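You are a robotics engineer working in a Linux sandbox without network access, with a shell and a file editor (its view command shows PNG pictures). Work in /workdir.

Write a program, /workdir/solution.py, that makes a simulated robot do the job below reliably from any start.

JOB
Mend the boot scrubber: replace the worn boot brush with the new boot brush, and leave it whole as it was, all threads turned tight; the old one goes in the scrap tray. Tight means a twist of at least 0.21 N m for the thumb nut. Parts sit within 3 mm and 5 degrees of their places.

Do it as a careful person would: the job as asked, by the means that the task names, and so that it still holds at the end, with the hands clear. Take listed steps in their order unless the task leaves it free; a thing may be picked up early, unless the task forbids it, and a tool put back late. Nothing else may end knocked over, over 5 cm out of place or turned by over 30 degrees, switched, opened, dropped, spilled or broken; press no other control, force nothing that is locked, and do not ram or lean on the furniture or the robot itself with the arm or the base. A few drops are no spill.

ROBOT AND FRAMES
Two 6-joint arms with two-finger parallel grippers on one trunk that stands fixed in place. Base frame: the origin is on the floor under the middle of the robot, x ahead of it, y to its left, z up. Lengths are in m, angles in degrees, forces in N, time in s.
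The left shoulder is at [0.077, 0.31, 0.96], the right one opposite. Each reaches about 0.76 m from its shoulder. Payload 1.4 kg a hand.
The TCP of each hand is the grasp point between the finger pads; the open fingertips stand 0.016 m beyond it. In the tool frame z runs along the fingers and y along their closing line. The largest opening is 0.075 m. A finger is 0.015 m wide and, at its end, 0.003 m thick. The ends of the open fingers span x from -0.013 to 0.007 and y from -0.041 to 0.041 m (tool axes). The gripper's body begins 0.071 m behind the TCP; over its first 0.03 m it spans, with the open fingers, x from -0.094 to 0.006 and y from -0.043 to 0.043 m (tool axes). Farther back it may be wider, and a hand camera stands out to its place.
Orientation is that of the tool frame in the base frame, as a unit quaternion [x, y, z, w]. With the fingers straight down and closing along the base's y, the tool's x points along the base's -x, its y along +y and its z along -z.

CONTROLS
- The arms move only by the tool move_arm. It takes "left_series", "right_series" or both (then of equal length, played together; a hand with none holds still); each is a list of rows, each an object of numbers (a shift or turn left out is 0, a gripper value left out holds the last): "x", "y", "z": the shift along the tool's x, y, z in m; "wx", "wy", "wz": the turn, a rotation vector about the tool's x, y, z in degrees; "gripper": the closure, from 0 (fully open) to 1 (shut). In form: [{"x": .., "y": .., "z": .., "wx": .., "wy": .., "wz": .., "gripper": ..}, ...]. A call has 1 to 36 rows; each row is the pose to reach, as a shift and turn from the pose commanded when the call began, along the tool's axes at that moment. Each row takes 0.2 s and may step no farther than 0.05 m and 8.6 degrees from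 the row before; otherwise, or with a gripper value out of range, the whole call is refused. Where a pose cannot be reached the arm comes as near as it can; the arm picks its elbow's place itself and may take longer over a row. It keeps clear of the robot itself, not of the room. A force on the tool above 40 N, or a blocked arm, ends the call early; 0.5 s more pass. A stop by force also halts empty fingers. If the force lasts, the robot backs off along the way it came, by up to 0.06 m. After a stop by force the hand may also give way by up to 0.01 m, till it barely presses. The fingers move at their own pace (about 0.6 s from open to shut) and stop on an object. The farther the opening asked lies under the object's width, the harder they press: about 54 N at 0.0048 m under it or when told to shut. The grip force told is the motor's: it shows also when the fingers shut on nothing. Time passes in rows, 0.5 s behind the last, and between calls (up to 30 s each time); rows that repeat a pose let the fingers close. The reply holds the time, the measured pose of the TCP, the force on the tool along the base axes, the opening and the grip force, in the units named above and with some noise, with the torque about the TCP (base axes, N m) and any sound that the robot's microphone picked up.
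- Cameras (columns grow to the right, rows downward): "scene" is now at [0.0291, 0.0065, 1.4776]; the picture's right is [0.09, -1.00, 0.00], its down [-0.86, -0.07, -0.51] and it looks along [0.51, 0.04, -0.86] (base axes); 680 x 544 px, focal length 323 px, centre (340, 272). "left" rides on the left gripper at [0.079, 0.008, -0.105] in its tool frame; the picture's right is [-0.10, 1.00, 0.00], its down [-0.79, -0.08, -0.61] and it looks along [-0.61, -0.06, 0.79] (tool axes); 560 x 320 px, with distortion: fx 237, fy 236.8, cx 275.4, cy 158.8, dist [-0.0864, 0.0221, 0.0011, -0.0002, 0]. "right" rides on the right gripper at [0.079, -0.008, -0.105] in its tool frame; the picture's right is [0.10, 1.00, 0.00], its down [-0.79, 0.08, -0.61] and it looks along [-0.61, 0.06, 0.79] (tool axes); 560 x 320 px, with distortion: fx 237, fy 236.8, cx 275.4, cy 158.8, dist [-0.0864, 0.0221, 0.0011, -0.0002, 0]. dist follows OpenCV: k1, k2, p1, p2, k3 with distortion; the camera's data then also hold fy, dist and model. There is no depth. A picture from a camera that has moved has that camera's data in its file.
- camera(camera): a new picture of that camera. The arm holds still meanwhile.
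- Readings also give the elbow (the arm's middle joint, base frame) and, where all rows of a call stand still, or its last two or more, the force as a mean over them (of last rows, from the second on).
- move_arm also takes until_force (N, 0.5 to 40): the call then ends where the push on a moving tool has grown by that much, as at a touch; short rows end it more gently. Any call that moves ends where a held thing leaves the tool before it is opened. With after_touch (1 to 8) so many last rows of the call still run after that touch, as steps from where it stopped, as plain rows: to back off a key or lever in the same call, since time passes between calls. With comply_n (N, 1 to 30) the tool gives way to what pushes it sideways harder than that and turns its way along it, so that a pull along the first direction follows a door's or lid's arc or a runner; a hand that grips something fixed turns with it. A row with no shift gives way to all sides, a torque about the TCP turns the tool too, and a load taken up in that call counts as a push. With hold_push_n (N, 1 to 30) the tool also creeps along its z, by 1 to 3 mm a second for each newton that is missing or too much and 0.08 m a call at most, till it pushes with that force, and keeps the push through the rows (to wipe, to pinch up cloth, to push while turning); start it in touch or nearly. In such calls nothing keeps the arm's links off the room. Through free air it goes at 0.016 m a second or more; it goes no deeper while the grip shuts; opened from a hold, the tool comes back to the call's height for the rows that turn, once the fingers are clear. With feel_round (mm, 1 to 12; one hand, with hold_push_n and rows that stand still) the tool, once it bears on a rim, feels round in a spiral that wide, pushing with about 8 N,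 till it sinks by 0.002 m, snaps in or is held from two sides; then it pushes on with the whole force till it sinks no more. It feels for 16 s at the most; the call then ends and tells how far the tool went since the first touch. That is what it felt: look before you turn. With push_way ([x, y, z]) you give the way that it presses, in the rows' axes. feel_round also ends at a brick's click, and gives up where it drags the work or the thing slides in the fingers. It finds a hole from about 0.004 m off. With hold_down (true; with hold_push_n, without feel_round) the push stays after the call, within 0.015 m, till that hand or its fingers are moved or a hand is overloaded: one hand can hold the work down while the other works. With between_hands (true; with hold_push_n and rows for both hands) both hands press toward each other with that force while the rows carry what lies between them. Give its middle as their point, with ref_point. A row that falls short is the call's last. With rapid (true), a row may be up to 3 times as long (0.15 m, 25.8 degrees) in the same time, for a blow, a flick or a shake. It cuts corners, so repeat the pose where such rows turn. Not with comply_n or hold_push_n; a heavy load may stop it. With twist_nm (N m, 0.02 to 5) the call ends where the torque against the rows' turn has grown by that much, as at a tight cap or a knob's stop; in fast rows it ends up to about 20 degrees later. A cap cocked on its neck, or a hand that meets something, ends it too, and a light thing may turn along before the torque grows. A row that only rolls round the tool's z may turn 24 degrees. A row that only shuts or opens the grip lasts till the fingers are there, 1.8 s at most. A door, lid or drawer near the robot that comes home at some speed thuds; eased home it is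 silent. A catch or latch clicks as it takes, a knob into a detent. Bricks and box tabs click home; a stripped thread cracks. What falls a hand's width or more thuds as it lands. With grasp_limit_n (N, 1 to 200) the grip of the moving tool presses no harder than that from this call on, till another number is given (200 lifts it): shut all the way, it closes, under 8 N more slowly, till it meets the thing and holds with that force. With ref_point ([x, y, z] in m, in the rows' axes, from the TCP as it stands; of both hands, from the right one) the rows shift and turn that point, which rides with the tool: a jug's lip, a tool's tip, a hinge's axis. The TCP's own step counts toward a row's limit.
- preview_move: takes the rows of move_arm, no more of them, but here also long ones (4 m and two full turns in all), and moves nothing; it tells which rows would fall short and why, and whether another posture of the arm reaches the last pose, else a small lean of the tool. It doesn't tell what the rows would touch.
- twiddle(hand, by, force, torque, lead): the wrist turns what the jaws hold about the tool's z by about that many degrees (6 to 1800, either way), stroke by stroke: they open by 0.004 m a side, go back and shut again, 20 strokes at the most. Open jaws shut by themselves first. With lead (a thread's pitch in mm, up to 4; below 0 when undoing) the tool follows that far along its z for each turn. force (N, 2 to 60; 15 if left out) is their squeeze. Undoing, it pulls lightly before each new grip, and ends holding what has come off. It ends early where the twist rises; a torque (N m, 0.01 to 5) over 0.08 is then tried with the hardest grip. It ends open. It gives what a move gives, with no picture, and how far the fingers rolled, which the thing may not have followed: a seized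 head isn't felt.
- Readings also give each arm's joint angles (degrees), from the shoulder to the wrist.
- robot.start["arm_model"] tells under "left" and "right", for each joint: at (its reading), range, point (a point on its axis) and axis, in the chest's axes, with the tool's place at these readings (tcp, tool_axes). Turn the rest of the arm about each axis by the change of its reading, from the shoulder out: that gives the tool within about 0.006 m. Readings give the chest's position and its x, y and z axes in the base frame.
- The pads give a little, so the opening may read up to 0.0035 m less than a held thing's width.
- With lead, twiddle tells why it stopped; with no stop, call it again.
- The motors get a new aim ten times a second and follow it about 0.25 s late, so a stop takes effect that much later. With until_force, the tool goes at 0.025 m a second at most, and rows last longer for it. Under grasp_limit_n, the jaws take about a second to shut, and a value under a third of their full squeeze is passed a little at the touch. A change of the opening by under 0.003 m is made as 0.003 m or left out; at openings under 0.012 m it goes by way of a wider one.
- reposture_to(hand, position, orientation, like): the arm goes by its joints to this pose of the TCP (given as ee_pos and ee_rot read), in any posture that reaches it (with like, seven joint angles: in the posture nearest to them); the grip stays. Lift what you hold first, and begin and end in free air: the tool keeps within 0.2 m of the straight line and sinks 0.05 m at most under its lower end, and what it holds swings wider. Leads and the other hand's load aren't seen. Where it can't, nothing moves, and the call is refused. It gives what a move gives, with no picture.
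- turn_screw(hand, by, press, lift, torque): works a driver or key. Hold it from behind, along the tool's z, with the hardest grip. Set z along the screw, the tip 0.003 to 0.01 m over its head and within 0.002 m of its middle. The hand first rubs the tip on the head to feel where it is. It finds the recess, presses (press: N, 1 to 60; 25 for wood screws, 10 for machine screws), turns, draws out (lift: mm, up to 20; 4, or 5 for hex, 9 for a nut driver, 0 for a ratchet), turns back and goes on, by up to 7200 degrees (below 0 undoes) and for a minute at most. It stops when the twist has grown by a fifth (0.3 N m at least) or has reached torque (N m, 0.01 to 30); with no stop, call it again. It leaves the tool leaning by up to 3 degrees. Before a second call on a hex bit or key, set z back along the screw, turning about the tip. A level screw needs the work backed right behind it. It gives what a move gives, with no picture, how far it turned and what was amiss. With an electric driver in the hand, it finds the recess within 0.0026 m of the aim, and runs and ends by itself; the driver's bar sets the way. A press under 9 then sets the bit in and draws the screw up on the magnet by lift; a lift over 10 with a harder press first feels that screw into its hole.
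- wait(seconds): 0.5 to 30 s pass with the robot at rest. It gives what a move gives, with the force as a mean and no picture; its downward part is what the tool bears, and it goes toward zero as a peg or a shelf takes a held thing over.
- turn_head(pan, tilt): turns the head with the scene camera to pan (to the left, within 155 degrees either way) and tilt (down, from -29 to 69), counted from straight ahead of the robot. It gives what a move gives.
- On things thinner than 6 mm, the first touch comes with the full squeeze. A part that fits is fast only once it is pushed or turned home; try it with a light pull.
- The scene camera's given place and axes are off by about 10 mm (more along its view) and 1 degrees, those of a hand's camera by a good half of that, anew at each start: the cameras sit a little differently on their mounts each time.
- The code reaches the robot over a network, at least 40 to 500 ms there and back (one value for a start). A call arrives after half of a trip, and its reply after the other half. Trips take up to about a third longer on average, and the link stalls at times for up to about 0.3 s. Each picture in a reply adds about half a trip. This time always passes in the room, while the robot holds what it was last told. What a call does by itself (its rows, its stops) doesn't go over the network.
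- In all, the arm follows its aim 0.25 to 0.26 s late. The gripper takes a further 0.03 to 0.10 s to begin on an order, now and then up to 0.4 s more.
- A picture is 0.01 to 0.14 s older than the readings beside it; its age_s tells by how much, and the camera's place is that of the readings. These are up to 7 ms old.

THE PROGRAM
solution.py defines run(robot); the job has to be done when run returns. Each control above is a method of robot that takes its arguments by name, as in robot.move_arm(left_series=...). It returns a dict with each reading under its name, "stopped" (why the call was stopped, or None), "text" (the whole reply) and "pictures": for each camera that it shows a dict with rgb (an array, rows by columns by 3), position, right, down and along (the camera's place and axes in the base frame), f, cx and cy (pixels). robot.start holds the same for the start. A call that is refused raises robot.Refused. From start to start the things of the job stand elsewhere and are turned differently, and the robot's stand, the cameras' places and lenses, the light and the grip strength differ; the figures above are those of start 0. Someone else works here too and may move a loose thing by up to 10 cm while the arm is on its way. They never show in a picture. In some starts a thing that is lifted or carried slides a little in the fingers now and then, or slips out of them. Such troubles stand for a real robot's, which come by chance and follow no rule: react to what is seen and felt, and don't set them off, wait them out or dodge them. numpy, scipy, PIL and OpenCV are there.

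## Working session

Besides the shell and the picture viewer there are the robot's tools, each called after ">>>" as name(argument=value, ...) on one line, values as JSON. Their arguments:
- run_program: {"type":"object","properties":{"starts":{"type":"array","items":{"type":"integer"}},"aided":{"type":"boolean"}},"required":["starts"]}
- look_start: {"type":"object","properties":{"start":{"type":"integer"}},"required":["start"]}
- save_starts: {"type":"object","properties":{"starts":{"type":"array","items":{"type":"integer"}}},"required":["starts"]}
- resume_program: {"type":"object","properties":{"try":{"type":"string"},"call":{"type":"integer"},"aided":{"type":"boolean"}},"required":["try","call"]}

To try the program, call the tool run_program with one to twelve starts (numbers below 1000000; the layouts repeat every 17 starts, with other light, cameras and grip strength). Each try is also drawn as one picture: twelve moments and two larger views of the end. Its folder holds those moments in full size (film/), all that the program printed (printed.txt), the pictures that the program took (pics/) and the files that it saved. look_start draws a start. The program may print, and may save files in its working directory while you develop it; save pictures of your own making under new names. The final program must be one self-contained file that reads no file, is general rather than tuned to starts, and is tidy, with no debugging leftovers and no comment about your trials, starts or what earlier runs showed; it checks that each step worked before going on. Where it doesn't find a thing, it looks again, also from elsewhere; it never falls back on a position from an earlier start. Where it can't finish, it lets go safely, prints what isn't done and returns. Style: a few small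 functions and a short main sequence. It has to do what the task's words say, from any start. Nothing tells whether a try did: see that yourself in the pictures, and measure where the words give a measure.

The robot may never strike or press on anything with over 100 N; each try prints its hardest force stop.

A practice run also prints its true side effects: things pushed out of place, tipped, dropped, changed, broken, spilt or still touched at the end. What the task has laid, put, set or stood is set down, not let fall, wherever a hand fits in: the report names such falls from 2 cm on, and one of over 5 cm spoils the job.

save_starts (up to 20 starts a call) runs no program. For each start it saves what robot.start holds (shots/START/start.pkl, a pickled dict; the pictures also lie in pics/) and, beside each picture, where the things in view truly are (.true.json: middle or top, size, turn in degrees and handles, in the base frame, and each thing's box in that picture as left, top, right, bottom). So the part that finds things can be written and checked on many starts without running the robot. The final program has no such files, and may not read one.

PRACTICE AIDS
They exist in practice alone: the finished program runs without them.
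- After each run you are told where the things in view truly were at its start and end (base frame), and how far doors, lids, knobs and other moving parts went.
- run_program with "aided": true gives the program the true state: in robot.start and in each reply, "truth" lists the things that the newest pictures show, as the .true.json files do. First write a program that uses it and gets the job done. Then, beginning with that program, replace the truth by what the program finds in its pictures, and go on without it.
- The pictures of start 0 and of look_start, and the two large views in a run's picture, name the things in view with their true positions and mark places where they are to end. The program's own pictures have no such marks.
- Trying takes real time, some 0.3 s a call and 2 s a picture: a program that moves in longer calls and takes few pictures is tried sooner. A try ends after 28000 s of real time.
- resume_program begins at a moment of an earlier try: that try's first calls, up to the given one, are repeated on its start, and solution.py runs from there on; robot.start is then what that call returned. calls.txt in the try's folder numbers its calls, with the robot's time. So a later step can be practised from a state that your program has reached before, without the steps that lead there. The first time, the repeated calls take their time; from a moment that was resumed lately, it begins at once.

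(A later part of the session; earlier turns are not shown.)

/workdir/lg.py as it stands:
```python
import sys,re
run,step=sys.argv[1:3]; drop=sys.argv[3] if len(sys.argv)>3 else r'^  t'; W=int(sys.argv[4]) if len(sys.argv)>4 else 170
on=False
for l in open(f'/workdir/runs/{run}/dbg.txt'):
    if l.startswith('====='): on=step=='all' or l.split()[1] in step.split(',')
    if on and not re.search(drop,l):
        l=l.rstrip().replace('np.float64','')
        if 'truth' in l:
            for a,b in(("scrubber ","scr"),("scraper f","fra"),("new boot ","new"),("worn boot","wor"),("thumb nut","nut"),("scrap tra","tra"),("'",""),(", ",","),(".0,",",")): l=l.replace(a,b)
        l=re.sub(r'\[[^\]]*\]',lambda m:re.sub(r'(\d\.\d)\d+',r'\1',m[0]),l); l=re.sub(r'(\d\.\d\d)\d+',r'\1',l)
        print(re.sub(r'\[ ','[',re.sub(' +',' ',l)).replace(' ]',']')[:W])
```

```bash
cd /workdir && cat src/g_calibrate.py src/h_carry.py
```

```text
# ---------------------------------------------------------------- looking about

PAD = shift(-0.0025, 0, 0.008)  # the spot on the finger pads that takes hold
CRUISE = BENCH + 0.125  # an empty hand travels at this height


def hand_at(place, yaw=0.0, lean=0.0):
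    """Tool pose with the pads at a place: turned to yaw, then leaning about the closing line, camera side down."""
    return shift(*place[:3, 3]) @ turn(z=yaw) @ turn(y=-lean) @ DOWN @ inv(PAD)


def at_height(pose, z):
    return shift(z=z - pose[2, 3]) @ pose


def aloft(arm, pose, z=CRUISE):
    return arm.eased(at_height(pose, z), range(0, 50, 5), 4)


def rise(arm, z=CRUISE):
    if arm.pose[2, 3] < z - 0.01:
        arm.line(*[aloft(arm, arm.pose, step) for step in np.linspace(arm.pose[2, 3], z, 5)[1:]], speed=0.15)


def go_home(arm, y=0.32):
    goal = hand_at(shift(0.26, y * arm.side, 1.02))
    if gap(arm.pose, goal)[0] > 0.04:
        rise(arm)
        arm.travel(goal)


def take_turn(world, arm):
    """Get the other arm out of this one's way, and this one up from the bench."""
    for other in world.arms:
        if other is not arm and other.pose[1, 3] * other.side < 0.4:
            go_home(other)
    rise(arm)


def hand_view(world, place, z, roll):
    """A picture of a place by the nearer hand, which stands back from it at that height."""
    arm = world.arms[int(place[1, 3] < 0)]
    yaw = arm.bearing(place) + roll
    take_turn(world, arm)
    arm.travel(aloft(arm, hand_at(shift(*place[:3, 3]) @ turn(z=yaw) @ shift(-0.07), yaw, 5), z))
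    return arm.snap()


def head_view(world, pan=12):
    for arm in world.arms:
        go_home(arm, 0.6 if arm.side > 0 else 0.38)
    world.robot.turn_head(pan=pan, tilt=56)
    view = View(world.robot.camera(camera="scene")["pictures"]["scene"])
    view.pose = world.head_error @ view.pose
    return view


def find(world, thing):
    """Search for a thing with the nearer hand's camera and the head's, from one side after another."""
    known = thing.pose[0, 3] > 0
    middle = thing.pose if known else WORK_AREA
    for roll, pan, least in ((0, 12, 1.25), (50, -10, 1.15), (-50, 35, 1.0)):
        if (known or roll) and world.search(hand_view(world, middle, CRUISE + 0.06, roll), thing, middle, 0.2, least):
            return
        if world.search(head_view(world, pan), thing, WORK_AREA, 0.55, least):
            return
    raise Failed(f"the {thing.name} is nowhere to be seen")


def look(world, arm, thing, spread, reach, least=0.45):
    """Correct the poses of a thing's host and of the thing by the hand's camera. False if it isn't seen."""
    view = arm.snap()
    if thing.host and world.fit(view, thing.host, spread, reach):
        return thing.seated or world.fit(view, thing, CLOSELY, 10, least)
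    return not thing.seated and world.fit(view, thing, spread, reach, least)


def map_bench(world):
    world.bare = bare_bench(head_view(world), WORK_AREA, MAP_CELLS)


def is_clear(world, thing, pose):
    """Whether the low parts of a hand at this pose are all over bare bench, or out over its front edge."""
    points = apply(inv(WORK_AREA) @ pose, hand_room(thing.width, thing.opening)[1])
    x, y = np.clip(np.int32(points[points[:, 2] < 0.05, :2] / CELL) + MAP_CELLS, 0, 2 * MAP_CELLS).T
    return np.all((world.bare[y, x] > 0) | (x > np.percentile(np.nonzero(world.bare)[1], 90)))


def free_places(world, thing, least=0.015):
    """Places for a thing with at least so much bare bench around it, roomy ones to its front left first."""
    found, near = [], shift(-0.2, 0.2) @ thing.pose
    spots = np.argwhere(world.bare[::3, ::3] > 0.04)[:, ::-1] * 3
    for angle in [0] if thing in world.nuts else range(0, 180, 15):
        footprint = np.unique(np.int32(apply(turn(z=angle), thing.skin)[:, :2] / CELL), axis=0)
        x, y = np.clip(spots[:, None] + footprint, 0, 2 * MAP_CELLS).T
        margins, offsets = world.bare[y, x].min(0), (spots - MAP_CELLS) * CELL
        costs = norm(offsets - (inv(WORK_AREA) @ near)[:2, 3], axis=1) - 5 * np.minimum(margins, 0.04)
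        while (margins > least).any():
            best = np.argmin(np.where(margins > least, costs, np.inf))
            found.append((costs[best], WORK_AREA @ shift(*offsets[best]) @ turn(z=angle)))
            margins[norm(offsets - offsets[best], axis=1) < 0.06] = 0
    return (Place(None, pose) for _, pose in sorted(found, key=lambda f: f[0])
            if world.room(apply(pose, thing.skin), thing) > 0.01)


# ---------------------------------------------------------------- getting to know the arms

def find_camera_mount(arm):
    """Where the hand camera truly sits, from how it sees its own fingers in front of the wall."""
    rise(arm, 1.0)
    go_home(arm)
    for lean in (80, 95, 65):
        arm.travel(hand_at(shift(0.40, 0.3 * arm.side, 1.15), 0, lean))
        view = arm.snap()
        fits = [fit_outline(view, hand_parts(arm.opening, arm.side), shift(x, y) @ inv(arm.mount),
                            (8, 8, 8, 0.5, 0.5, 0.5), reach=24)
                for x, y in product((-0.009, 0, 0.009), repeat=2)]
        seen, share = max(fits, key=lambda fit: fit[1])
        seen, share = fit_outline(view, hand_parts(arm.opening, arm.side), seen, (5, 5, 5, 0.3, 0.3, 0.3))
        DEBUG("mount", share, to_vector(inv(arm.mount) @ inv(seen)) * 1000)
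        if share > 0.75:
            arm.mount = inv(seen)
            return
    raise Failed(f"the {arm.name} hand's camera does not show its fingers")


def fit_joint_offsets(world, guess, sightings):
    """What the arms' joint readings are off by, and where the scrubber stands, so that all sightings agree."""
    def misses(x):
        offsets = dict(zip(world.arms, x[6:].reshape(2, 6)))
        gaps = [to_vector(inv(arm.forward(joints + offsets[arm])[0] @ seen) @ guess @ from_vector(x[:6]))
                for arm, joints, seen in sightings]
        return np.r_[np.ravel(gaps / np.repeat([.001, .004], 3)), x / ([.015, .015, .002, .001, .001] + [.03] * 13)]

    best = least_squares(misses, np.zeros(18), loss="soft_l1").x
    world.move(world.base, guess @ from_vector(best[:6]))
    for arm, offsets in zip(world.arms, best[6:].reshape(2, 6)):
        arm.offsets = offsets
    DEBUG("cal", np.degrees(best[6:]), world.base.pose[:3, 3] * 1000, yaw_of(world.base.pose), np.abs(misses(best)[:-18]).max())


def find_joint_offsets(world):
    """Look at the scrubber with each hand from several postures."""
    base, guess, sightings = world.base, at_height(level(world.base.pose), BENCH), []
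    for arm in world.arms:
        go_home(arm)
        take_turn(world, arm)
        count = 0
        for u, v, z, lean, roll in ((.08, -.06, .16, 15, 0), (.16, -.02, .14, 15, -50), (.04, -.02, .14, 5, 45),
                                    (.10, -.03, .14, 35, 25), (.125, 0, .11, 10, -25)):
            spot = guess @ shift(-u * arm.side, v)
            arm.travel(aloft(arm, hand_at(spot, arm.bearing(spot) + roll * arm.side, lean), BENCH + z))
            view = arm.snap()
            tries = [world.match(view, base, base.pose @ shift(x, y), (20, 20, 20, 6, 6, 6), 24)
                     for x, y in product((0,) if count else (-0.03, 0, 0.03), repeat=2)]
            pose, share = max(tries, key=lambda t: t[1])
            if share > 0.6:
                sightings.append((arm, arm.joints, inv(arm.pose) @ pose))
                fit_joint_offsets(world, guess, sightings)
                count += 1
        if count < 3:
            raise Failed(f"the {arm.name} hand's camera does not find the scrubber")


def get_ready(world):
    for arm in world.arms:
        find_camera_mount(arm)
    find(world, world.base)
    seen = world.base.pose
    find_joint_offsets(world)
    world.head_error = world.base.pose @ inv(seen)
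    for thing in (world.new, world.tray, world.tray):  # the second look at the tray is a close one
        find(world, thing)
        DEBUG("found", thing.name, thing.pose[:3, 3] * 1000, yaw_of(thing.pose))
    map_bench(world)


# ---------------------------------------------------------------- picking up and putting down

def holds(arm, thing):
    return abs(arm.opening - thing.width) < thing.leeway


def check_grip(arm, thing):
    if not holds(arm, thing):
        raise Mishap(f"the {thing.name} is not in the fingers")


def carry(arm, *goals, **options):
    """Move the hand with its load in straight lines."""
    whole = arm.line(*goals, **options)
    check_grip(arm, arm.load)
    if not options.get("touching"): DEBUG("trail", arm.load.name, round(gap(arm.pose, goals[-1])[0] * 1000, 1))
    if not whole or gap(arm.pose, goals[-1])[0] > 0.025:
        raise Mishap(f"the {arm.load.name} met something")


def way_between(world, thing, start, end):
    """Poses that lift a thing over the scrubber and take it across, turning it mostly on the open side."""
    height = BENCH + (0.066 if thing in world.nuts and gap(start, end)[0] < 0.1 else 0.088)
    outward = gap(end, world.base.pose)[0] > gap(start, world.base.pose)[0]
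    turned = [between(start, end, t * t if outward else t * (2 - t)) for t in np.linspace(0, 1, 7)]
    return [shift(*(xy - pose[:2, 3]), height - thing.heights(pose).min()) @ pose
            for xy, pose in zip(np.linspace(start[:2, 3], end[:2, 3], 7), turned)]


def fits_hand(world, arm, thing, pose, margin):
    """Whether the arm reaches this tool pose and has room there to open its fingers."""
    (parts, points), least = hand_room(thing.width, thing.opening), 0.002 if margin > 0 else -0.002
    return (arm.reaches(pose, margin) and world.room(apply(pose, points), thing) > least
            and all(clearance(apply(inv(pose) @ other.pose, other.skin), parts) > least for other in world.besides(thing)))


def route(world, arm, thing, starts, grasp, place, margin):
    """The easiest of the start poses and turn of the place between which the arm can carry a thing; or None."""
    def effort(start, end):
        return gap(start, end.pose)[1] + abs(arm.roll(start @ grasp)) + abs(arm.roll(end.pose @ grasp))

    ends = [end for end in map(place.turned, thing.turns) if starts and fits_hand(world, arm, thing, end.pose @ grasp, margin)]
    for start, end in sorted(product(starts, ends), key=lambda pair: effort(*pair)):
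        swing = np.radians(gap(start, end.pose)[1]) * thing.size
        way = (pose @ grasp for pose in way_between(world, thing, start, end.pose))
        if swing < 0.3 and all(arm.reaches(pose, margin if margin > 0 else -10) for pose in way):
            return start, end
    return None


def plan(world, thing, place, margins=(12, 4, 0, -4)):
    """An arm, a grasp (the tool's pose in the thing's frame) and the thing's pose to go with it; or None."""
    def effort(arm, lean, offset, margin):
        far = arm.side * (thing.pose[1, 3] + place.pose[1, 3])
        return abs(lean - liked) + 700 * abs(offset - thing.offsets[0]) + {12: 0, 4: 12, 0: 60, -4: 120}[margin] - 50 * far

    liked = 3 + 10 * (thing.mishaps // 2 % 3)  # a lean that keeps failing gives way to another
    ways = product(world.arms, range(-25, 41, 5), thing.offsets, margins)
    for arm, lean, offset, margin in sorted(ways, key=lambda way: effort(*way)):
        grasp = hand_at(shift(offset, 0, thing.hold), 0, lean)
        starts = [thing.pose @ turn(z=angle) for angle in thing.turns]
        starts = [start for start in starts if fits_hand(world, arm, thing, start @ grasp, margin)]
        found = route(world, arm, thing, starts, grasp, place, margin)
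        if found:
            DEBUG("plan", thing.name, arm.name, lean, offset, arm.roll(found[0] @ grasp), arm.roll(found[1].pose @ grasp))
            return arm, grasp, found[0]
    return None


def take(arm, thing):
    """Note that the shut fingers hold the thing; they have centred it and turned it square."""
    check_grip(arm, thing)
    pads = to_vector(inv(thing.pose @ thing.grip) @ arm.pose @ PAD @ DOWN) * [1, 0, 1, 0, 1, 0]
    arm.load, arm.grasp = thing, thing.grip @ from_vector(pads) @ DOWN @ inv(PAD)
    thing.host, thing.seated = None, False


def raised(pose, height, back=0.0):
    """A tool pose moved up, and back toward its camera's side, in the plane between the fingers."""
    backward = np.cross([0, 0, 1], pose[:3, 1])
    return shift(*(height * np.cross(pose[:3, 1], backward) + back * backward)) @ pose


def viewpoint(thing, grasp, height):
    """A tool pose over the grasp, drawn back so that the hand's camera shows the thing's near end."""
    return raised(thing.pose @ grasp, height, 4 * height * thing.size)


def seize(world, arm, thing, grasp):
    """Come down on a thing, looking at it on the way, and grip it."""
    take_turn(world, arm)
    arm.grip(thing.opening)
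    arm.travel(aloft(arm, viewpoint(thing, grasp, 0.1), max(CRUISE, thing.heights(thing.pose).max() + 0.05)))
    if not look(world, arm, thing, ROUGHLY, 24, thing.least_share()):
        raise Mishap(f"the {thing.name} is not where it was")
    arm.line(viewpoint(thing, grasp, 0.035))
    if not look(world, arm, thing, CLOSELY, 12, thing.least_share()):
        raise Mishap(f"the {thing.name} has moved")
    arm.settle(raised(thing.pose @ grasp, 0.014), 0.0015)
    arm.line(thing.pose @ grasp, speed=0.03, touching=True)
    while arm.grip(0) > thing.width + 0.008 and gap(arm.pose, thing.pose @ grasp)[0] < 0.006:  # shut on a rim under it
        arm.grip(thing.opening)
        arm.settle(raised(arm.pose, 0.004), 0.0015)
    take(arm, thing)


def pick(world, thing, place):
    """Grip a thing in a way that lets it be put in its place; returns the arm."""
    way = plan(world, thing, place)
    if not way:
        raise Mishap(f"neither arm can bring the {thing.name} to its place")
    arm, grasp, turned = way
    thing.parts, thing.pose = world.shape([thing], turned), turned
    seize(world, arm, thing, grasp)
    return arm


def circle(arm, goal, radius):
    """Press toward goal while going round it, rocking a little about the upright."""
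    angles = np.linspace(0, 4 * np.pi, 17)
    sizes = radius * np.minimum(1, 1.7 * np.sin(angles / 4))
    carry(arm, *[shift(*(goal[:3, 3] + [r * np.cos(a), r * np.sin(a), 0])) @ turn(z=300 * r * np.sin(1.5 * a))
                 @ shift(*-goal[:3, 3]) @ goal for a, r in zip(angles, sizes)], touching=True)


def lower(arm, goal):
    """Go down through goal till the load is held up and pressed on lightly; returns how far above goal that is."""
    aim = left = arm.pose[2, 3] - goal[2, 3]
    while left - aim < 0.007:
        aim -= 0.005
        carry(arm, shift(z=aim) @ goal, shift(z=aim) @ goal, speed=0.03, touching=True)
        left = arm.pose[2, 3] - goal[2, 3]
        DEBUG("lower", round(aim * 1000, 1), (arm.pose[:3, 3] - goal[:3, 3]) * 1000)
    return left


def look_at_load(world, arm, view):
    """Correct the grasp by how the load lies in the fingers."""
    if any(world.fit(view, arm.load, IN_HAND, reach) for reach in (12, 30)):
        arm.grasp = inv(arm.load.pose) @ arm.pose


def line_up(world, arm, place, height):
    """Hold the load so high over its place, by a picture that shows both."""
    arm.settle(shift(z=height) @ place.pose @ arm.grasp, 0.0015)
    view = arm.snap()
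    if place.host:
        world.fit(view, place.host, CLOSELY, 8)
    look_at_load(world, arm, view)


def way_on(world, arm, place):
    """The turn of the place to which the arm can take its load; or None."""
    routes = (route(world, arm, arm.load, [arm.pose @ inv(arm.grasp)], arm.grasp, place, margin) for margin in (4, 0, -6))
    return next((found[1] for found in routes if found), None)


def carry_over(world, arm, place):
    """Lift the load and carry it over its place; returns that place, turned to suit the arm."""
    thing = arm.load
    carry(arm, way_between(world, thing, arm.pose @ inv(arm.grasp), place.pose)[0] @ arm.grasp, speed=0.04)
    look_at_load(world, arm, arm.snap())
    if thing.heights(thing.pose).min() < BENCH + NUT_SEAT + THREAD_LENGTH + 0.005:
        raise Mishap(f"the {thing.name} does not come free")
    for _ in range(3):
        place = way_on(world, arm, place)
        if not place:
            raise Mishap(f"the {thing.name} is held awkwardly")
        way = way_between(world, thing, arm.pose @ inv(arm.grasp), place.pose)
        carry(arm, *[pose @ arm.grasp for pose in way], speed=min(0.16, 0.05 + gap(way[0], way[-1])[0] / 3))
        view, host, before = arm.snap(), place.host, place.pose
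        if host and not (world.fit(view, host, ROUGHLY, 20) or world.search(view, host, host.pose, 0.13)):
            break
        if gap(before, place.pose)[0] < 0.02:
            return place
    raise Mishap(f"the place of the {thing.name} is not to be seen")


def release(arm, back=0.0):
    """Open the fingers, draw them back so far along their own slant, and rise."""
    arm.relax()
    arm.grip(arm.load.opening)
    arm.load = None
    if back:
        arm.line(raised(arm.pose, back), speed=0.04)
    rise(arm)


def insert(world, arm, place):
    """Work the load into a snug place, circling ever wider where it is held up."""
    for _ in range(4):
        for height in (0.016, 0.005):
            line_up(world, arm, place, place.depth + height)
        goal = place.pose @ arm.grasp
        arm.settle(shift(z=place.depth + 0.004) @ goal)
        DEBUG("aligned", (arm.pose[:3, 3] - goal[:3, 3]) * 1000)
        for radius in arm.load.width * np.array([0.1, 0.1, 0.13, 0.16]):
            left = lower(arm, goal)
            circle(arm, shift(z=left - 0.006) @ goal, radius)
            DEBUG("circled", (arm.pose[:3, 3] - goal[:3, 3]) * 1000)
            if left < 0.0045:
                return
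        carry(arm, shift(z=place.depth + 0.012) @ goal, speed=0.04)
    raise Mishap(f"the {arm.load.name} does not go into its place")


def put(world, arm, place):
    """Set the load down in its place and see that it lies there."""
    thing, place = arm.load, carry_over(world, arm, place)
    if place.snug:
        insert(world, arm, place)
    else:
        line_up(world, arm, place, place.depth + 0.016)
        lower(arm, place.pose @ arm.grasp)
    release(arm)
    thing.pose, thing.host = place.pose, place.host
    arm.travel(aloft(arm, viewpoint(thing, arm.grasp, 0.1)))
    seen = look(world, arm, thing, ROUGHLY, 12)
    astray = norm(apply(thing.pose, thing.skin) - apply(place.pose, thing.skin), axis=1).max()
    DEBUG("put", thing.name, seen, round(astray * 1000, 1))
    if not seen or astray > (0.005 + place.depth / 4 if place.snug else 0.025):
        raise Mishap(f"the {thing.name} does not lie in its place")
    if place.snug:
        thing.pose, thing.seated = place.pose, True


def let_go(arm):
    """Lower what the hand may hold onto whatever is under it, and rise."""
    if arm.load:
        with suppress(Mishap):
            lower(arm, arm.pose)
        release(arm)
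    elif arm.closure > 0.9:
        arm.grip(FULL_OPENING)
    rise(arm)


def empty_hand(world, arm):
    """After a mishap: put what the hand still holds on a free part of the bench."""
    if arm.load:
        arm.grip(0)
        arm.load.pose = arm.pose @ inv(arm.grasp)
    if arm.load and holds(arm, arm.load):
        place = next((place for place in free_places(world, arm.load) if way_on(world, arm, place)), None)
        if place:
            with suppress(Mishap):
                put(world, arm, place)
    let_go(arm)


def persist(action, world, thing, host):
    """Do something with a thing on its way to a host; after any mishap, find both and begin again."""
    for thing.mishaps in range(10):
        try:
            if thing.mishaps:
                for arm in world.arms:
                    empty_hand(world, arm)
                find(world, host or world.base)
                if not thing.seated or thing.mishaps > 2:
                    thing.host, thing.seated = None, False
                    (set_upright if thing in world.nuts else set_level)(world, thing)
            return action(world, thing)
        except Mishap as mishap:
            print(f"Trying again: {mishap}.")
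            DEBUG("MISHAP", mishap)
    raise Failed(f"the {thing.name} is not in its place")


def bring(world, thing, place, via=None):
    """Move a thing to its place, by way of another if neither arm reaches all the way."""
    def move(*_):
        if thing in world.nuts and on_stud(world, thing):
            return put(world, unscrew(world, thing), place)
        if via and not plan(world, thing, place):
            put(world, pick(world, thing, via), via)
        return put(world, pick(world, thing, place), place)

    persist(move, world, thing, place.host)


def set_aside(world, thing):
    map_bench(world)
    ways = product((4, 0, -4), free_places(world, thing))
    place = next((place for margin, place in ways if plan(world, thing, place, [margin])), None)
    if not place:
        raise Failed(f"there is no room for the {thing.name}")
    DEBUG("aside", place.pose[:3, 3], yaw_of(place.pose))
    bring(world, thing, place)
```

```bash
cd /workdir && cat src/i_nuts.py src/j_fallen.py src/k_askew.py src/z_main.py
```

```text
# ---------------------------------------------------------------- the thumb nuts

TIGHT = 0.65  # N m as read; the joints' friction makes up to 0.25 of it


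def undone(world, nut):
    """The share of the thread that lies under the nut."""
    return (inv(world.base.pose @ world.seats[nut]) @ nut.pose)[2, 3] / THREAD_LENGTH


def on_stud(world, nut):
    return gap(world.base.pose @ world.seats[nut], nut.pose)[0] < THREAD_LENGTH + 0.008


def on_nut(nut, yaw, lean, lift=0.0):
    return hand_at(nut.pose @ shift(z=nut.hold + lift), yaw, lean)


def plan_strokes(world, nut):
    """The arm and lean that give a wide stroke about the nut, and that stroke's yaws, anticlockwise."""
    ways = []
    for arm, lean in product(world.arms, range(0, 31, 5)):
        run = []
        for yaw in arm.bearing(nut.pose) + np.linspace(-100, 100, 13):
            run = run + [yaw] if arm.slack(on_nut(nut, yaw, lean), on_nut(nut, yaw, lean, 0.04)) > 3 else []
            if len(run) > 3:
                ways.append((2.5 * len(run) - lean + 100 * arm.side * nut.pose[1, 3], arm, lean, run))
    if not ways:
        raise Failed(f"the {nut.name} is out of reach")
    return max(ways, key=lambda way: way[0])[1:]


def strokes(world, nut, way):
    """Grip the nut time and again at the start of a stroke (way 1 undoes); yields the arm and the stroke's poses."""
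    arm, lean, yaws = plan_strokes(world, nut)
    DEBUG("strokes", arm.name, lean, yaws[0] - arm.bearing(nut.pose), yaws[-1] - arm.bearing(nut.pose))
    yaws, lead, nut.host = yaws[::way], np.ptp(yaws) / 360 * PITCH, world.base
    take_turn(world, arm)
    arm.grip(nut.opening)
    arm.travel(aloft(arm, on_nut(nut, yaws[0], lean)))
    for spread, reach, lift in ((ROUGHLY, 24, 0.03), (CLOSELY, 10, 0.014)):
        if not world.fit(arm.snap(), world.base, spread, reach):
            raise Mishap("the scrubber is not where it was")
        arm.line(on_nut(nut, yaws[0], lean, lift))
    for _ in range(int(1.7 * THREAD_LENGTH / lead)):
        arm.settle(on_nut(nut, yaws[0], lean), 0.002)
        arm.grip(0)
        check_grip(arm, nut)
        height = np.clip(undone(world, nut) * THREAD_LENGTH + way * lead, 0, THREAD_LENGTH)
        nut.pose = world.base.pose @ world.seats[nut] @ shift(z=height)
        yield arm, [on_nut(nut, yaw, lean, 0.004 * way) for yaw in yaws]
        arm.grip(nut.opening)
        arm.play(arm.postures([on_nut(nut, yaw, lean) for yaw in yaws[::-1]]), rapid=True)
    rise(arm)


def unscrew(world, nut):
    """Turn the nut till it follows a light pull; returns the arm that holds it."""
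    for arm, poses in strokes(world, nut, 1):
        gripped = arm.pose[2, 3]
        arm.play(arm.postures(poses[1:]), touching=True, rapid=True)
        check_grip(arm, nut)
        if undone(world, nut) > 0.8:
            arm.line(at_height(poses[-1], gripped + 0.012), touching=True)
            check_grip(arm, nut)
            risen = arm.pose[2, 3] - gripped
            DEBUG("pull", risen * 1000)
            if risen > 0.0055:
                nut.pose = shift(*nut.pose[:3, 3]) @ shift(z=risen) @ turn(z=yaw_of(arm.pose @ DOWN))
                take(arm, nut)
                return arm
            arm.line(poses[-1], touching=True)
    raise Failed(f"the {nut.name} does not come off")


def wind_up(arm, poses):
    """Turn on in small steps along the stroke for as long as the nut resists; True once it is tight."""
    steps = [between(a, b, t) for a, b in zip(poses, poses[1:]) for t in (0.25, 0.5, 0.75, 1)]
    ahead = [pose for pose in steps if arm.roll(pose) < arm.roll(arm.pose) - 2]
    for pose in ahead[:14]:
        if arm.twist > TIGHT:
            break
        arm.play(arm.postures([pose]), touching=True)
    return arm.twist > TIGHT


def tighten(world, nut):
    """Run the nut down, slowly toward the end, and turn it tight. False if it binds early or never does."""
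    if not on_stud(world, nut):
        return False
    for arm, poses in strokes(world, nut, -1):
        if undone(world, nut) < 0.15:
            whole = arm.line(*poses[1:], touching=True, twist_nm=0.35)
        else:
            whole = arm.play(arm.postures(poses[1:]), touching=True, rapid=True, twist_nm=0.35)
        check_grip(arm, nut)
        if (not whole or arm.twist > 0.4) and wind_up(arm, poses):
            DEBUG("tight", undone(world, nut), arm.twist)
            arm.relax()
            arm.grip(nut.opening)
            rise(arm)
            return undone(world, nut) < 0.25
    return False


# ---------------------------------------------------------------- a nut that has fallen

SIDES = (50, -50, 0)  # the hand's rolls for looking at one spot from three sides
# the tilts and yaws at which a nut can rest: upright, on its head, on hub and rim, on its rim
LIES = [(0, 0), (180, 0), *product((47, 90), range(0, 360, 30))]


def nut_spots(world, nut, middle):
    """Poses near middle at which the nut can lie and most pictures show one, the clearest first."""
    views, found = [hand_view(world, middle, CRUISE + 0.05, roll) for roll in SIDES], []
    for view in views:
        view.black_out(world.shape([other for other in (world.new, *world.nuts) if other is not nut], view.pose))
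    for height in (0, PLATE_TOP, NUT_SEAT, NUT_SEAT + THREAD_LENGTH):
        plane = shift(*middle[:2, 3], BENCH + height)
        maps = np.array([brass_map(view, plane @ shift(z=0.014), 70) for view in views])
        score = 0.7 * np.median(maps, 0) + 0.3 * maps.mean(0)
        for cell in np.argwhere((score == cv2.dilate(score, np.ones((9, 9)))) & (score > 0.3)):
            found.append((score[tuple(cell)], plane @ shift(*(cell[::-1] - 70) * CELL)))
    DEBUG("spots", *[(round(float(s), 2), (p[:3, 3] * 1000).round().tolist()) for s, p in sorted(found, key=lambda f: -f[0]) if world.may_lie(nut, p, 0.008)][:4])
    return [pose for _, pose in sorted(found, key=lambda f: -f[0]) if world.may_lie(nut, pose, 0.008)]


def examine(world, nut, spot):
    """Look closely at a spot and note how the nut lies there. False if it doesn't."""
    views, fits = [hand_view(world, spot, CRUISE, roll) for roll in SIDES], []
    for tilt, yaw in LIES:
        nut.tip(tilt)
        poses, shares = zip(*[world.match(view, nut, spot @ turn(z=yaw), (15, 15, 1, 2, 2, 12), 12) for view in views])
        fits.append((np.mean(shares), tilt, level(poses[np.argmax(shares)])))
    share, tilt, pose = max(fits, key=lambda fit: fit[0])
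    DEBUG("lies", [(round(float(f[0]), 2), f[1], round(yaw_of(f[2]))) for f in sorted(fits, key=lambda f: -f[0])[:5]], pose[:3, 3] * 1000)
    if share > 0.5:
        nut.tip(tilt)
        nut.pose = pose
    return share > 0.5


def find_nut(world, nut):
    """Search where the nut was lost, and then along the front of the scrubber."""
    for middle in [nut.pose] + [world.base.pose @ shift(x, -0.1) for x in (-0.15, 0.15, -0.35, 0.35)]:
        if any(examine(world, nut, spot) for spot in nut_spots(world, nut, middle)[:2]):
            return
    raise Failed(f"the {nut.name} is nowhere to be seen")


def plan_swing(world, nut, pose, tilt):
    """An arm, a yaw and two leans between which the hand, over bare bench, turns a nut toward upright; or None."""
    arms = sorted(world.arms, key=lambda arm: -arm.side * pose[1, 3])
    angles = range(0, 180, 15) if tilt == 180 else [0]
    spans = [(-38, 38)] if tilt == 180 else [(-24, 24), (-10, 35), (-35, 10), (5, 35), (-35, -5)]
    for span, arm, angle, way in product(spans, arms, angles, (1, -1)):
        yaw, leans = yaw_of(pose) + angle + 90 - 90 * way, span[::way]
        hands = [hand_at(pose @ shift(z=nut.hold), yaw, lean) for lean in leans]
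        if all(fits_hand(world, arm, nut, hand, 4) and is_clear(world, nut, hand) for hand in hands):
            return arm, yaw, *leans
    return None


def swing(world, nut, arm, yaw, first, last):
    """Grip the nut with the hand at one lean, and set it down again at another."""
    take_turn(world, arm)
    arm.grip(nut.opening)
    arm.travel(aloft(arm, on_nut(nut, yaw, 0)))
    for lean in (0, first):
        arm.line(on_nut(nut, yaw, lean, 0.04))
        if not look(world, arm, nut, RESTING, 16, nut.least_share()):
            raise Mishap(f"the {nut.name} is not where it was")
    square = shift(*nut.pose[:3, 3]) @ turn(z=yaw)
    arm.settle(on_nut(nut, yaw, first, 0.018), 0.0015)
    arm.line(on_nut(nut, yaw, first), speed=0.03, touching=True)
    arm.grip(0)
    nut.parts, nut.pose = world.shape([nut], square), square
    take(arm, nut)
    carry(arm, on_nut(nut, yaw, first, 0.018), on_nut(nut, yaw, last, 0.018))
    lower(arm, on_nut(nut, yaw, last))
    release(arm)


def set_down(world, arm, place):
    """Carry the load to a place on the bench, whatever way up it is, and draw the fingers out from around it."""
    thing, pose = arm.load, carry_over(world, arm, place).pose
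    arm.settle(shift(z=0.016) @ pose @ arm.grasp, 0.002)
    lower(arm, pose @ arm.grasp)
    release(arm, 0.04)
    thing.pose = pose


def fetch(world, nut):
    """Take the nut, as it lies, to a part of the bench where the hand can swing."""
    for place in (place for least in (0.075, 0.05, 0.025) for place in free_places(world, nut, least)):
        if plan_swing(world, nut, place.pose, 180) and plan(world, nut, place):
            return set_down(world, pick(world, nut, place), place)
    raise Mishap(f"there is no room to right the {nut.name}")


def set_upright(world, nut):
    """Find a loose nut and right it, swing by swing."""
    for _ in range(8):
        find_nut(world, nut)
        if nut.tilt == 0:
            return
        way = plan_swing(world, nut, nut.pose, nut.tilt)
        DEBUG("swing", nut.tilt, way and (way[0].name, way[1:]))
        if way:
            swing(world, nut, *way)
        else:
            fetch(world, nut)
    raise Mishap(f"the {nut.name} does not stand upright")


# ---------------------------------------------------------------- a brush or frame that has fallen

RAY_STEP, RAY_CELLS = 0.006, np.array([200, 120])  # a grid of a camera's rays, so many to each side


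def surface(parts, rng, count=500):
    """Points strewn over the outside of the parts, their normals, and the part that each lies on."""
    hulls = [ConvexHull(part.corners) for part in parts]
    faces = np.vstack([hull.points[hull.simplices] for hull in hulls])
    areas = norm(np.cross(faces[:, 1] - faces[:, 0], faces[:, 2] - faces[:, 0]), axis=1)
    k = rng.choice(len(faces), count, p=areas / areas.sum())
    points = (faces[k] * rng.dirichlet([1, 1, 1], count)[..., None]).sum(1)
    normals = np.vstack([hull.equations[:, :3] for hull in hulls])[k]
    outside = [clearance([point], parts) > 0 for point in points + 0.001 * normals]
    return points[outside], normals[outside], np.repeat(range(len(parts)), [hull.nsimplex for hull in hulls])[k][outside]


def evidence(view, parts, others):
    """Over the grid of rays: how much better each part's colour fits than the others', and how far off those are."""
    def unlike(colour):
        light = np.clip((seen * colour).sum(-1) / (colour * colour).sum(-1), 0.5, 1.4)
        return np.minimum(norm(seen - light[..., None] * colour, axis=-1), 25)

    x, y = np.meshgrid(*[np.arange(-n, n + 1) * RAY_STEP for n in RAY_CELLS])
    rays = np.stack([x, y, np.ones_like(x)], -1)
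    seen = view.sample(view.pixels(rays))
    depths = np.array([depth_to(part, rays.reshape(-1, 3)).reshape(x.shape) for part in others])
    known = unlike(np.array([part.colour for part in others])[depths.argmin(0)])
    unknown = np.minimum(*[unlike(OPPONENT @ COLOURS[ground]) for ground in ("bench", "pale")])
    rival = np.where(np.isfinite(depths.min(0)), known, np.minimum(unknown, 15))
    return np.float32([(rival - unlike(part.colour)) * view.shows(rays) for part in parts]), depths.min(0)


def relief(parts, middle, cells):
    """A map of the height of the parts around middle, each made a little slimmer."""
    heights = np.zeros((2 * cells + 1,) * 2, np.float32)
    for part in sorted(parts, key=lambda part: part.corners[:, 2].max()):
        rim = cv2.convexHull(np.int32(np.round((part.corners[:, :2] - middle[:2, 3]) / CELL + cells)))
        cv2.fillConvexPoly(heights, rim, part.corners[:, 2].max() - BENCH)
    return BENCH + cv2.erode(heights, np.ones((3, 3)))


def resting_poses(world, thing, views):
    """Poses near the thing's last, at any slant, in which it rests on something; each with how well its colours fit."""
    rng = np.random.default_rng(thing.mishaps)
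    points, normals, owner = surface(thing.parts, rng)
    heights = relief(world.shape(world.besides(thing), np.eye(4)), thing.pose, 120)
    clues = [evidence(view, thing.parts, world.shape(world.besides(thing), view.pose) + view.hand) for view in views]

    def place(guesses):
        turns = Rotation.from_euler("xyz", guesses[:, 3:]).as_matrix().transpose(0, 2, 1)
        at = points @ turns + guesses[:, None, :3]
        x, y = np.clip(np.int32((at[..., :2] - thing.pose[:2, 3]) / CELL + 120.5), 0, 240).transpose(2, 0, 1)
        return at, normals @ turns, (at[..., 2] - heights[y, x]).min(1)

    def score(guesses, blurred):
        at, facing, afloat = place(guesses)
        total = -2000 * np.maximum(abs(afloat) - 0.006, 0)
        for view, fits, (_, depth) in zip(views, blurred, clues):
            seen, towards = apply(inv(view.pose), at), view.pose[:3, 3] - at
            cell = np.int32(seen[..., :2] / np.maximum(seen[..., 2:], 0.01) / RAY_STEP + RAY_CELLS + 0.5)
            x, y = np.clip(cell, 0, 2 * RAY_CELLS).transpose(2, 0, 1)
            share = np.maximum((facing * towards).sum(2), 0) / norm(towards, axis=2) * (seen[..., 2] < depth[y, x] + 0.005)
            total += (fits[owner, y, x] * share).mean(1)
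        return total

    for roll in np.radians([0, 70, -70, 180]):
        middle = np.r_[thing.pose[:3, 3], roll, 0, np.radians(yaw_of(thing.pose))]
        guesses = middle + rng.normal(size=(12000, 6)) * [0.06, 0.06, 0, 0.4, 0.2, 0.5]
        guesses[:, 2] -= place(guesses)[2]
        for blur in np.geomspace(7, 1, 9):
            blurred = [np.array([cv2.GaussianBlur(fit, (0, 0), blur) for fit in fits]) for fits, _ in clues]
            scores = np.hstack([score(some, blurred) for some in np.split(guesses, 12)])
            best = guesses[np.argsort(-scores)[:60]]
            guesses = np.repeat(best, 40, 0) + rng.normal(size=(2400, 6)) * blur * [.0012, .0012, .0008, .025, .01, .01]
        DEBUG("rest", round(np.degrees(roll)), round(scores.max(), 2), best[0, :3] * 1000, np.degrees(best[0, 3:]))
        yield scores.max(), from_vector(np.r_[best[0, :3], Rotation.from_euler("xyz", best[0, 3:]).as_rotvec()])


def find_askew(world, thing):
    """Find a loose brush or frame at any slant: where it was lost, on the scrubber, or level anywhere."""
    thing.grip_across(np.eye(4), thing.full_width)
    lost = thing.pose
    for thing.pose in lost, world.base.pose @ shift(-0.1), world.base.pose @ shift(0.1):
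        views, fits = [hand_view(world, thing.pose, CRUISE + 0.06, roll) for roll in SIDES], []
        for likeness, pose in resting_poses(world, thing, views):
            for view in 2 * views:
                pose = world.match(view, thing, pose, (6, 6, 6, 5, 3, 3), 10)[0]
            fits.append((likeness, np.mean([world.match(view, thing, pose, CLOSELY, 5)[1] for view in views]), pose))
        likeness, share, thing.pose = max(fits, key=lambda fit: fit[0] * fit[1])
        DEBUG("askew", thing.name, [(round(float(f[0]), 1), round(float(f[1]), 2), round(tilt_of(f[2]))) for f in fits], thing.pose[:3, 3] * 1000)
        if share > 0.5 and likeness > 1:
            return
    thing.pose = level(lost)
    find(world, thing)


def grips_on(world, thing):
    """Frames along whose y axis the fingers can close on a thing, each with the width there."""
    top, along = thing.skin[:, 2].max(), np.linspace(-0.06, 0.06, 5)
    if thing is world.frame:  # across the rails, or on a scraper blade
        grips = [(shift(x), 0.06) for x in along]
        grips += [(shift(x, y, 0.015) @ turn(z=90), 0.003) for x, y in product((-0.0784, 0.0784), (-0.015, 0, 0.015))]
    else:  # across the board, or on board and bristles
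        grips = [(shift(x, 0, 0.011), 0.052) for x in along]
        grips += [(shift(x, 0, top / 2) @ turn(x=90), top) for x in along[1:-1]]
    return [(grip @ turn(z=angle), width) for grip, width in grips for angle in (0, 180)]


def slant(pose):
    return tilt_of(pose @ DOWN)


def holds_on(world, thing):
    """The ways to grip a thing as it lies, each with the least roll at which the hand can set it down; best first."""
    ways = []
    for (grip, width), lean in product(grips_on(world, thing), range(-180, 180, 10)):
        grasp = grip @ hand_at(np.eye(4), 0, lean)
        thing.grip_across(grip, width, 0.012)
        if slant(thing.pose @ grasp) > 46:
            continue
        parts, points = hand_room(width + 0.006, thing.opening)
        if clearance(apply(inv(grasp), thing.skin), parts) > 0 and apply(thing.pose @ grasp, points)[:, 2].min() > BENCH:
            roll = min((roll for roll in range(-180, 180, 5) if slant(turn(x=roll) @ grasp) < 46), key=abs, default=180)
            effort = abs(roll) + (slant(thing.pose @ grasp) + slant(turn(x=roll) @ grasp)) / 2 + 300 * abs(grip[0, 3])
            ways += [(effort, arm, grip, width, grasp, roll) for arm in world.arms
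                     if all(fits_hand(world, arm, thing, viewpoint(thing, grasp, up), 1) for up in (0, 0.035))]
    return [way[1:] for way in sorted(ways, key=lambda way: way[0])]


def lay_on_bench(world, thing):
    """Take a thing that lies askew to a free place and set it down as nearly upright as can be."""
    places = list(free_places(world, thing))
    for arm, grip, width, grasp, roll in holds_on(world, thing):
        thing.grip_across(grip, width, 0.012)
        tipped = shift(z=-thing.heights(turn(x=roll)).min()) @ turn(x=roll)
        for place in sorted(places, key=lambda place: gap(place.pose, shift(0.35, 0.35 * arm.side, BENCH))[0])[:20]:
            found = route(world, arm, thing, [thing.pose], grasp, Place(None, place.pose @ tipped), 1)
            if found and is_clear(world, thing, found[1].pose @ grasp):
                DEBUG("right", thing.name, arm.name, "width", width, grip[:3, 3] * 1000, "roll", roll, "slants", round(slant(thing.pose @ grasp)), round(slant(found[1].pose @ grasp)), found[1].pose[:3, 3] * 1000)
                seize(world, arm, thing, grasp)
                set_down(world, arm, found[1])
                return
    raise Mishap(f"the {thing.name} lies where no hand can grip it")


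def set_level(world, thing):
    """Find a loose brush or frame and see to it that it lies level."""
    for _ in range(4):
        find_askew(world, thing)
        if tilt_of(thing.pose) < LEVEL:
            return
        lay_on_bench(world, thing)
    raise Mishap(f"the {thing.name} does not lie level")


# ---------------------------------------------------------------- the job

def parking(world, nut):
    """The place of a nut on the scrubber's plate, in front of its stud."""
    return Place(world.base, shift(world.seats[nut][0, 3], -0.068, PLATE_TOP))


def screw_on(world, nut):
    stud = Place(world.base, world.seats[nut] @ shift(z=THREAD_LENGTH), 0.0095, snug=True)
    for _ in range(3):
        bring(world, nut, stud, via=parking(world, nut))
        if persist(tighten, world, nut, world.base):
            return
    raise Failed(f"the {nut.name} does not go tight on the frame")


def job(world):
    base, frame, (left_nut, right_nut) = world.base, world.frame, world.nuts
    return [("find the parts", get_ready),
            ("take off the left nut", bring, left_nut, parking(world, left_nut)),
            ("take off the right nut", bring, right_nut, parking(world, right_nut)),
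            ("take off the scraper frame", set_aside, frame),
            ("put the worn brush in the scrap tray", bring, world.worn, Place(world.tray, shift(z=0.004) @ turn(z=90), 0.026)),
            ("fit the new brush", bring, world.new, Place(base, shift(z=BRUSH_SEAT), 0.006, snug=True)),
            ("put the scraper frame back", bring, frame, Place(base, shift(z=FRAME_SEAT), 0.026, snug=True)),
            ("screw the left nut tight", screw_on, left_nut),
            ("screw the right nut tight", screw_on, right_nut)]


def run(robot):
    world = World(robot)
    steps = job(world)
    try:
        while steps:
            _, action, *things = steps[0]
            action(world, *things)
            steps.pop(0)
        print("The boot scrubber is mended.")
    except (Failed, robot.Refused) as reason:
        print(f"Stopped: {reason}. Still to do: {'; '.join(step[0] for step in steps)}.")
    for arm in world.arms:
        with suppress(Failed, robot.Refused):
            let_go(arm)
            go_home(arm)
```

```bash
cd /workdir && time python plantest.py 2>&1 | tail -25; cat tmp/drop_experiment.py; cat story.py; cat lg.sh
```

```text
0 [] l 0 200 | r 0 200 | r 5 0 42/-1 | l 15 -35 72/-64 | l -10 -12 120/64 | 0:(327,439,-90) | l 5 0 7/5 | r 5 0 -11/-4 0 2
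1 [] l 0 200 | r 0 200 | r 5 0 27/-20 | l 5 -35 -8/-59 | l -15 -12 -55/-126 | 0:(228,412,-90) | l 5 0 9/4 | r 5 0 -33/-3 0 2
2 [] l 0 200 | r 0 200 | r 25 0 38/-12 | l 5 -35 21/-67 | l 0 -12 119/45 | 0:(336,465,-105) | l 5 0 1/0 | r 5 0 -18/-11 0 2
3 [] l 0 200 | r 0 200 | r 20 0 54/0 | l 5 -35 14/-54 | l 5 -12 -52/-99 | 0:(345,331,-90) | l 5 0 0/-4 | r 5 0 3/7 0 2
4 [] l 5 200 | r 10 200 | r 35 0 41/-3 | l 10 -35 -27/-76 | r 35 -12 42/8 | 0:(497,-488,-15) | l 5 0 -5/-26 | r 5 0 45/70 0 3
5 [] l 0 200 | r 0 200 | r 25 0 33/-15 | l 5 -35 -77/-76 | r 20 -12 33/-20 | 0:(434,-371,-30) | l 5 0 -8/-8 | r 5 0 -26/-18 0 2
6 [] l 0 200 | r 0 200 | r 10 0 37/-8 | l 5 -35 18/-64 | l -10 -12 121/55 | 0:(300,475,-90) | l 5 0 6/3 | r 5 0 -19/-11 0 2
7 [] l 0 200 | r 5 200 | r 30 0 54/-11 | l 5 -35 74/-56 | l 0 -12 -53/-111 | 0:(363,403,-90) | l 5 0 -2/-6 | r 5 0 2/6 0 2
8 [] l 10 200 | r 10 200 | r 35 0 47/-4 | l 25 -35 -48/-69 | l 25 -12 -67/-71 | 0:(570,385,-60) | l 5 0 -17/-59 | r 5 0 53/78 0 3
9 [] l 0 200 | r 0 200 | r 5 0 45/0 | l 10 -35 75/-59 | l 10 -12 -57/-100 | 0:(363,339,-90) | l 5 0 -6/-9 | r 5 0 -7/0 0 2
10 [] l 0 200 | r 0 200 | r 15 0 35/-23 | l 5 -35 2/-64 | l -10 -12 122/42 | 0:(309,583,-90) | l 5 0 4/1 | r 5 0 -22/-14 0 2
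11 [] l 0 200 | r 0 200 | r 10 0 56/0 | l 5 -35 -78/-49 | l 5 -12 -46/-98 | 0:(363,331,-90) | l 5 0 7/1 | r 5 0 7/11 0 2
12 [] l 0 200 | r 0 200 | r 15 0 40/-5 | l 5 -35 8/-67 | l 20 -12 -64/16 | 0:(606,286,-165) | l 5 0 3/1 | r 5 0 -15/-8 0 2
13 [] l 0 200 | r 15 133 | r 40 -20 65/-7 | l 20 -35 23/-53 | l 20 -12 -51/14 | 0:(489,421,-150) | l 5 0 2/-2 | r -5 0 -107/-105 0 5
14 [] l 0 200 | r 0 200 | r 5 0 60/3 | l 5 -35 13/-27 | l 5 -12 -25/-67 | 0:(327,394,-45) | l 5 0 37/6 | r 5 0 -2/0 0 1
15 [] l 10 133 | l 15 66 | r 40 -60 36/-15 | l -5 -50 -24/100 | r 40 -12 33/-15 | 0:(542,-434,-30) | l 15 0 -1/0 | l 15 0 11/8 0 15
16 [] l 0 200 | r 0 200 | r 5 0 42/8 | l 10 -35 43/-58 | l 10 -12 -56/-110 | 0:(300,376,-90) | l 5 0 -4/-8 | r 5 0 -9/-1 0 2
import sys,pickle,traceback; sys.path.insert(0,'/workdir')
import dev; dev.load(globals())
def run(robot):
    pickle.dump(robot.start,open('start.pkl','wb')); w=World(dev.Proxy(robot)); dev.ROBOT[0]=w.robot
    rng=np.random.default_rng(int(robot.start['left_ee_pos'][1]*1e5))
    get_ready(w); nut=w.nuts[int(rng.integers(2))]; take_off(w,nut); dev.save(w,'1')
    park=Place(w.base, shift(w.seats[nut][0, 3], -0.068, PLATE_TOP))
    for k in range(5):
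        log('===== cycle',k,w.robot.n)
        try:
            arm=pick(w,nut,park); rise(arm,BENCH+0.1)
            spot=w.base.pose@shift(w.seats[nut][0,3]*rng.uniform(.95,1.1),-0.06 if k%2 else -0.13,0.075 if k%2 else .06)
            yaw=arm.bearing(spot)+rng.uniform(-40,40)
            arm.line(at_height(hand_at(spot,yaw,20),BENCH+.1),hand_at(spot,yaw,rng.uniform(32,50))@turn(x=rng.uniform(-12,12)))
            arm.grip(nut.opening); nut.pose=arm.pose@inv(arm.grasp); arm.load=None
            first=[True]
            def act(world,thing):
                if first.pop() if first else False: raise Mishap('dropped for the test')
                put(w,pick(w,nut,park),park)
            persist(act,w,nut,w.base); log('CYCLE OK',nut.mishaps)
        except Exception as e: log('FAILED',repr(e),traceback.format_exc()[-600:]); break
    pickle.dump(dev.MOVES,open('moves.pkl','wb'))
    for a in w.arms: let_go(a); go_home(a)
import sys,re
L=open(f'runs/{sys.argv[1]}/dbg.txt').read().split('\n'); out=''
for i,l in enumerate(L):
    if l.startswith('===== cycle'): out+='\n'+l[6:]+': '
    elif l.startswith('lies'):
        f=eval(l[5:l.index(']')+1]); tr=[t for t in eval(L[i+1].split('truth')[1]) if t[3]<825] if 'truth' in L[i+1] else []
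        other=next((x for x in f if x[1]!=f[0][1]),(0,'-'))
        out+=f'<{f[0][1]} {f[0][0]}/{other[0]} T{tr[0][5] if tr else "?"}> '
    elif l.startswith('swing'): out+='fetch ' if 'None' in l else 'swing '
    elif l.startswith('MISHAP') and 'test' not in l: out+='!'+l[11:].replace('right nut','').replace('left nut','')+'! '
    elif l.startswith(('CYCLE','FAILED')): out+=l[:60]
print(out)
#!/bin/bash
python /workdir/lg.py "$@"
real	0m51.505s
user	0m47.745s
sys	0m0.343s
```

```bash
cd /workdir && ls runs | tail -30; for s in 70 75 72; do echo == $s; grep -n "saved\|MISHAP\|FAILED" runs/032_start$s/dbg.txt | head -20; done
```

```text
029_start0
029_start13
029_start15
029_start2
029_start4
029_start8
030_start0
030_start13
030_start15
030_start2
030_start4
030_start8
031_start13
031_start22
031_start30
031_start4
031_start5
031_start8
032_start66
032_start67
032_start68
032_start69
032_start70
032_start71
032_start72
032_start73
032_start74
032_start75
032_start76
032_start81
== 70
126:== saved 0 call 46
215:== saved 1 call 120
314:== saved 2 call 201
354:== saved 3 call 232
406:== saved 4 call 266
452:== saved 5 call 297
468:MISHAP the scraper frame slipped or met something
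630:FAILED 6 put the scraper frame back Failed('the scraper frame is nowhere to be seen') Traceback (most recent call last):
== 75
132:== saved 0 call 46
219:== saved 1 call 118
283:MISHAP the right nut slipped or met something
550:== saved 2 call 264
590:== saved 3 call 295
641:== saved 4 call 328
686:== saved 5 call 359
700:MISHAP the scraper frame slipped or met something
886:FAILED 6 put the scraper frame back Failed('the scraper frame is nowhere to be seen') Traceback (most recent call last):
== 72
131:== saved 0 call 46
200:MISHAP the fingers missed the left nut
223:MISHAP the left nut slipped or met something
350:MISHAP the place of the left nut is not to be seen
377:MISHAP the left nut does not lie in its place
503:MISHAP the place of the left nut is not to be seen
530:MISHAP the left nut does not lie in its place
648:MISHAP the place of the left nut is not to be seen
661:MISHAP the left nut slipped or met something
685:FAILED 1 take off the left nut Failed('the scrubber is nowhere to be seen') Traceback (most recent call last):
```

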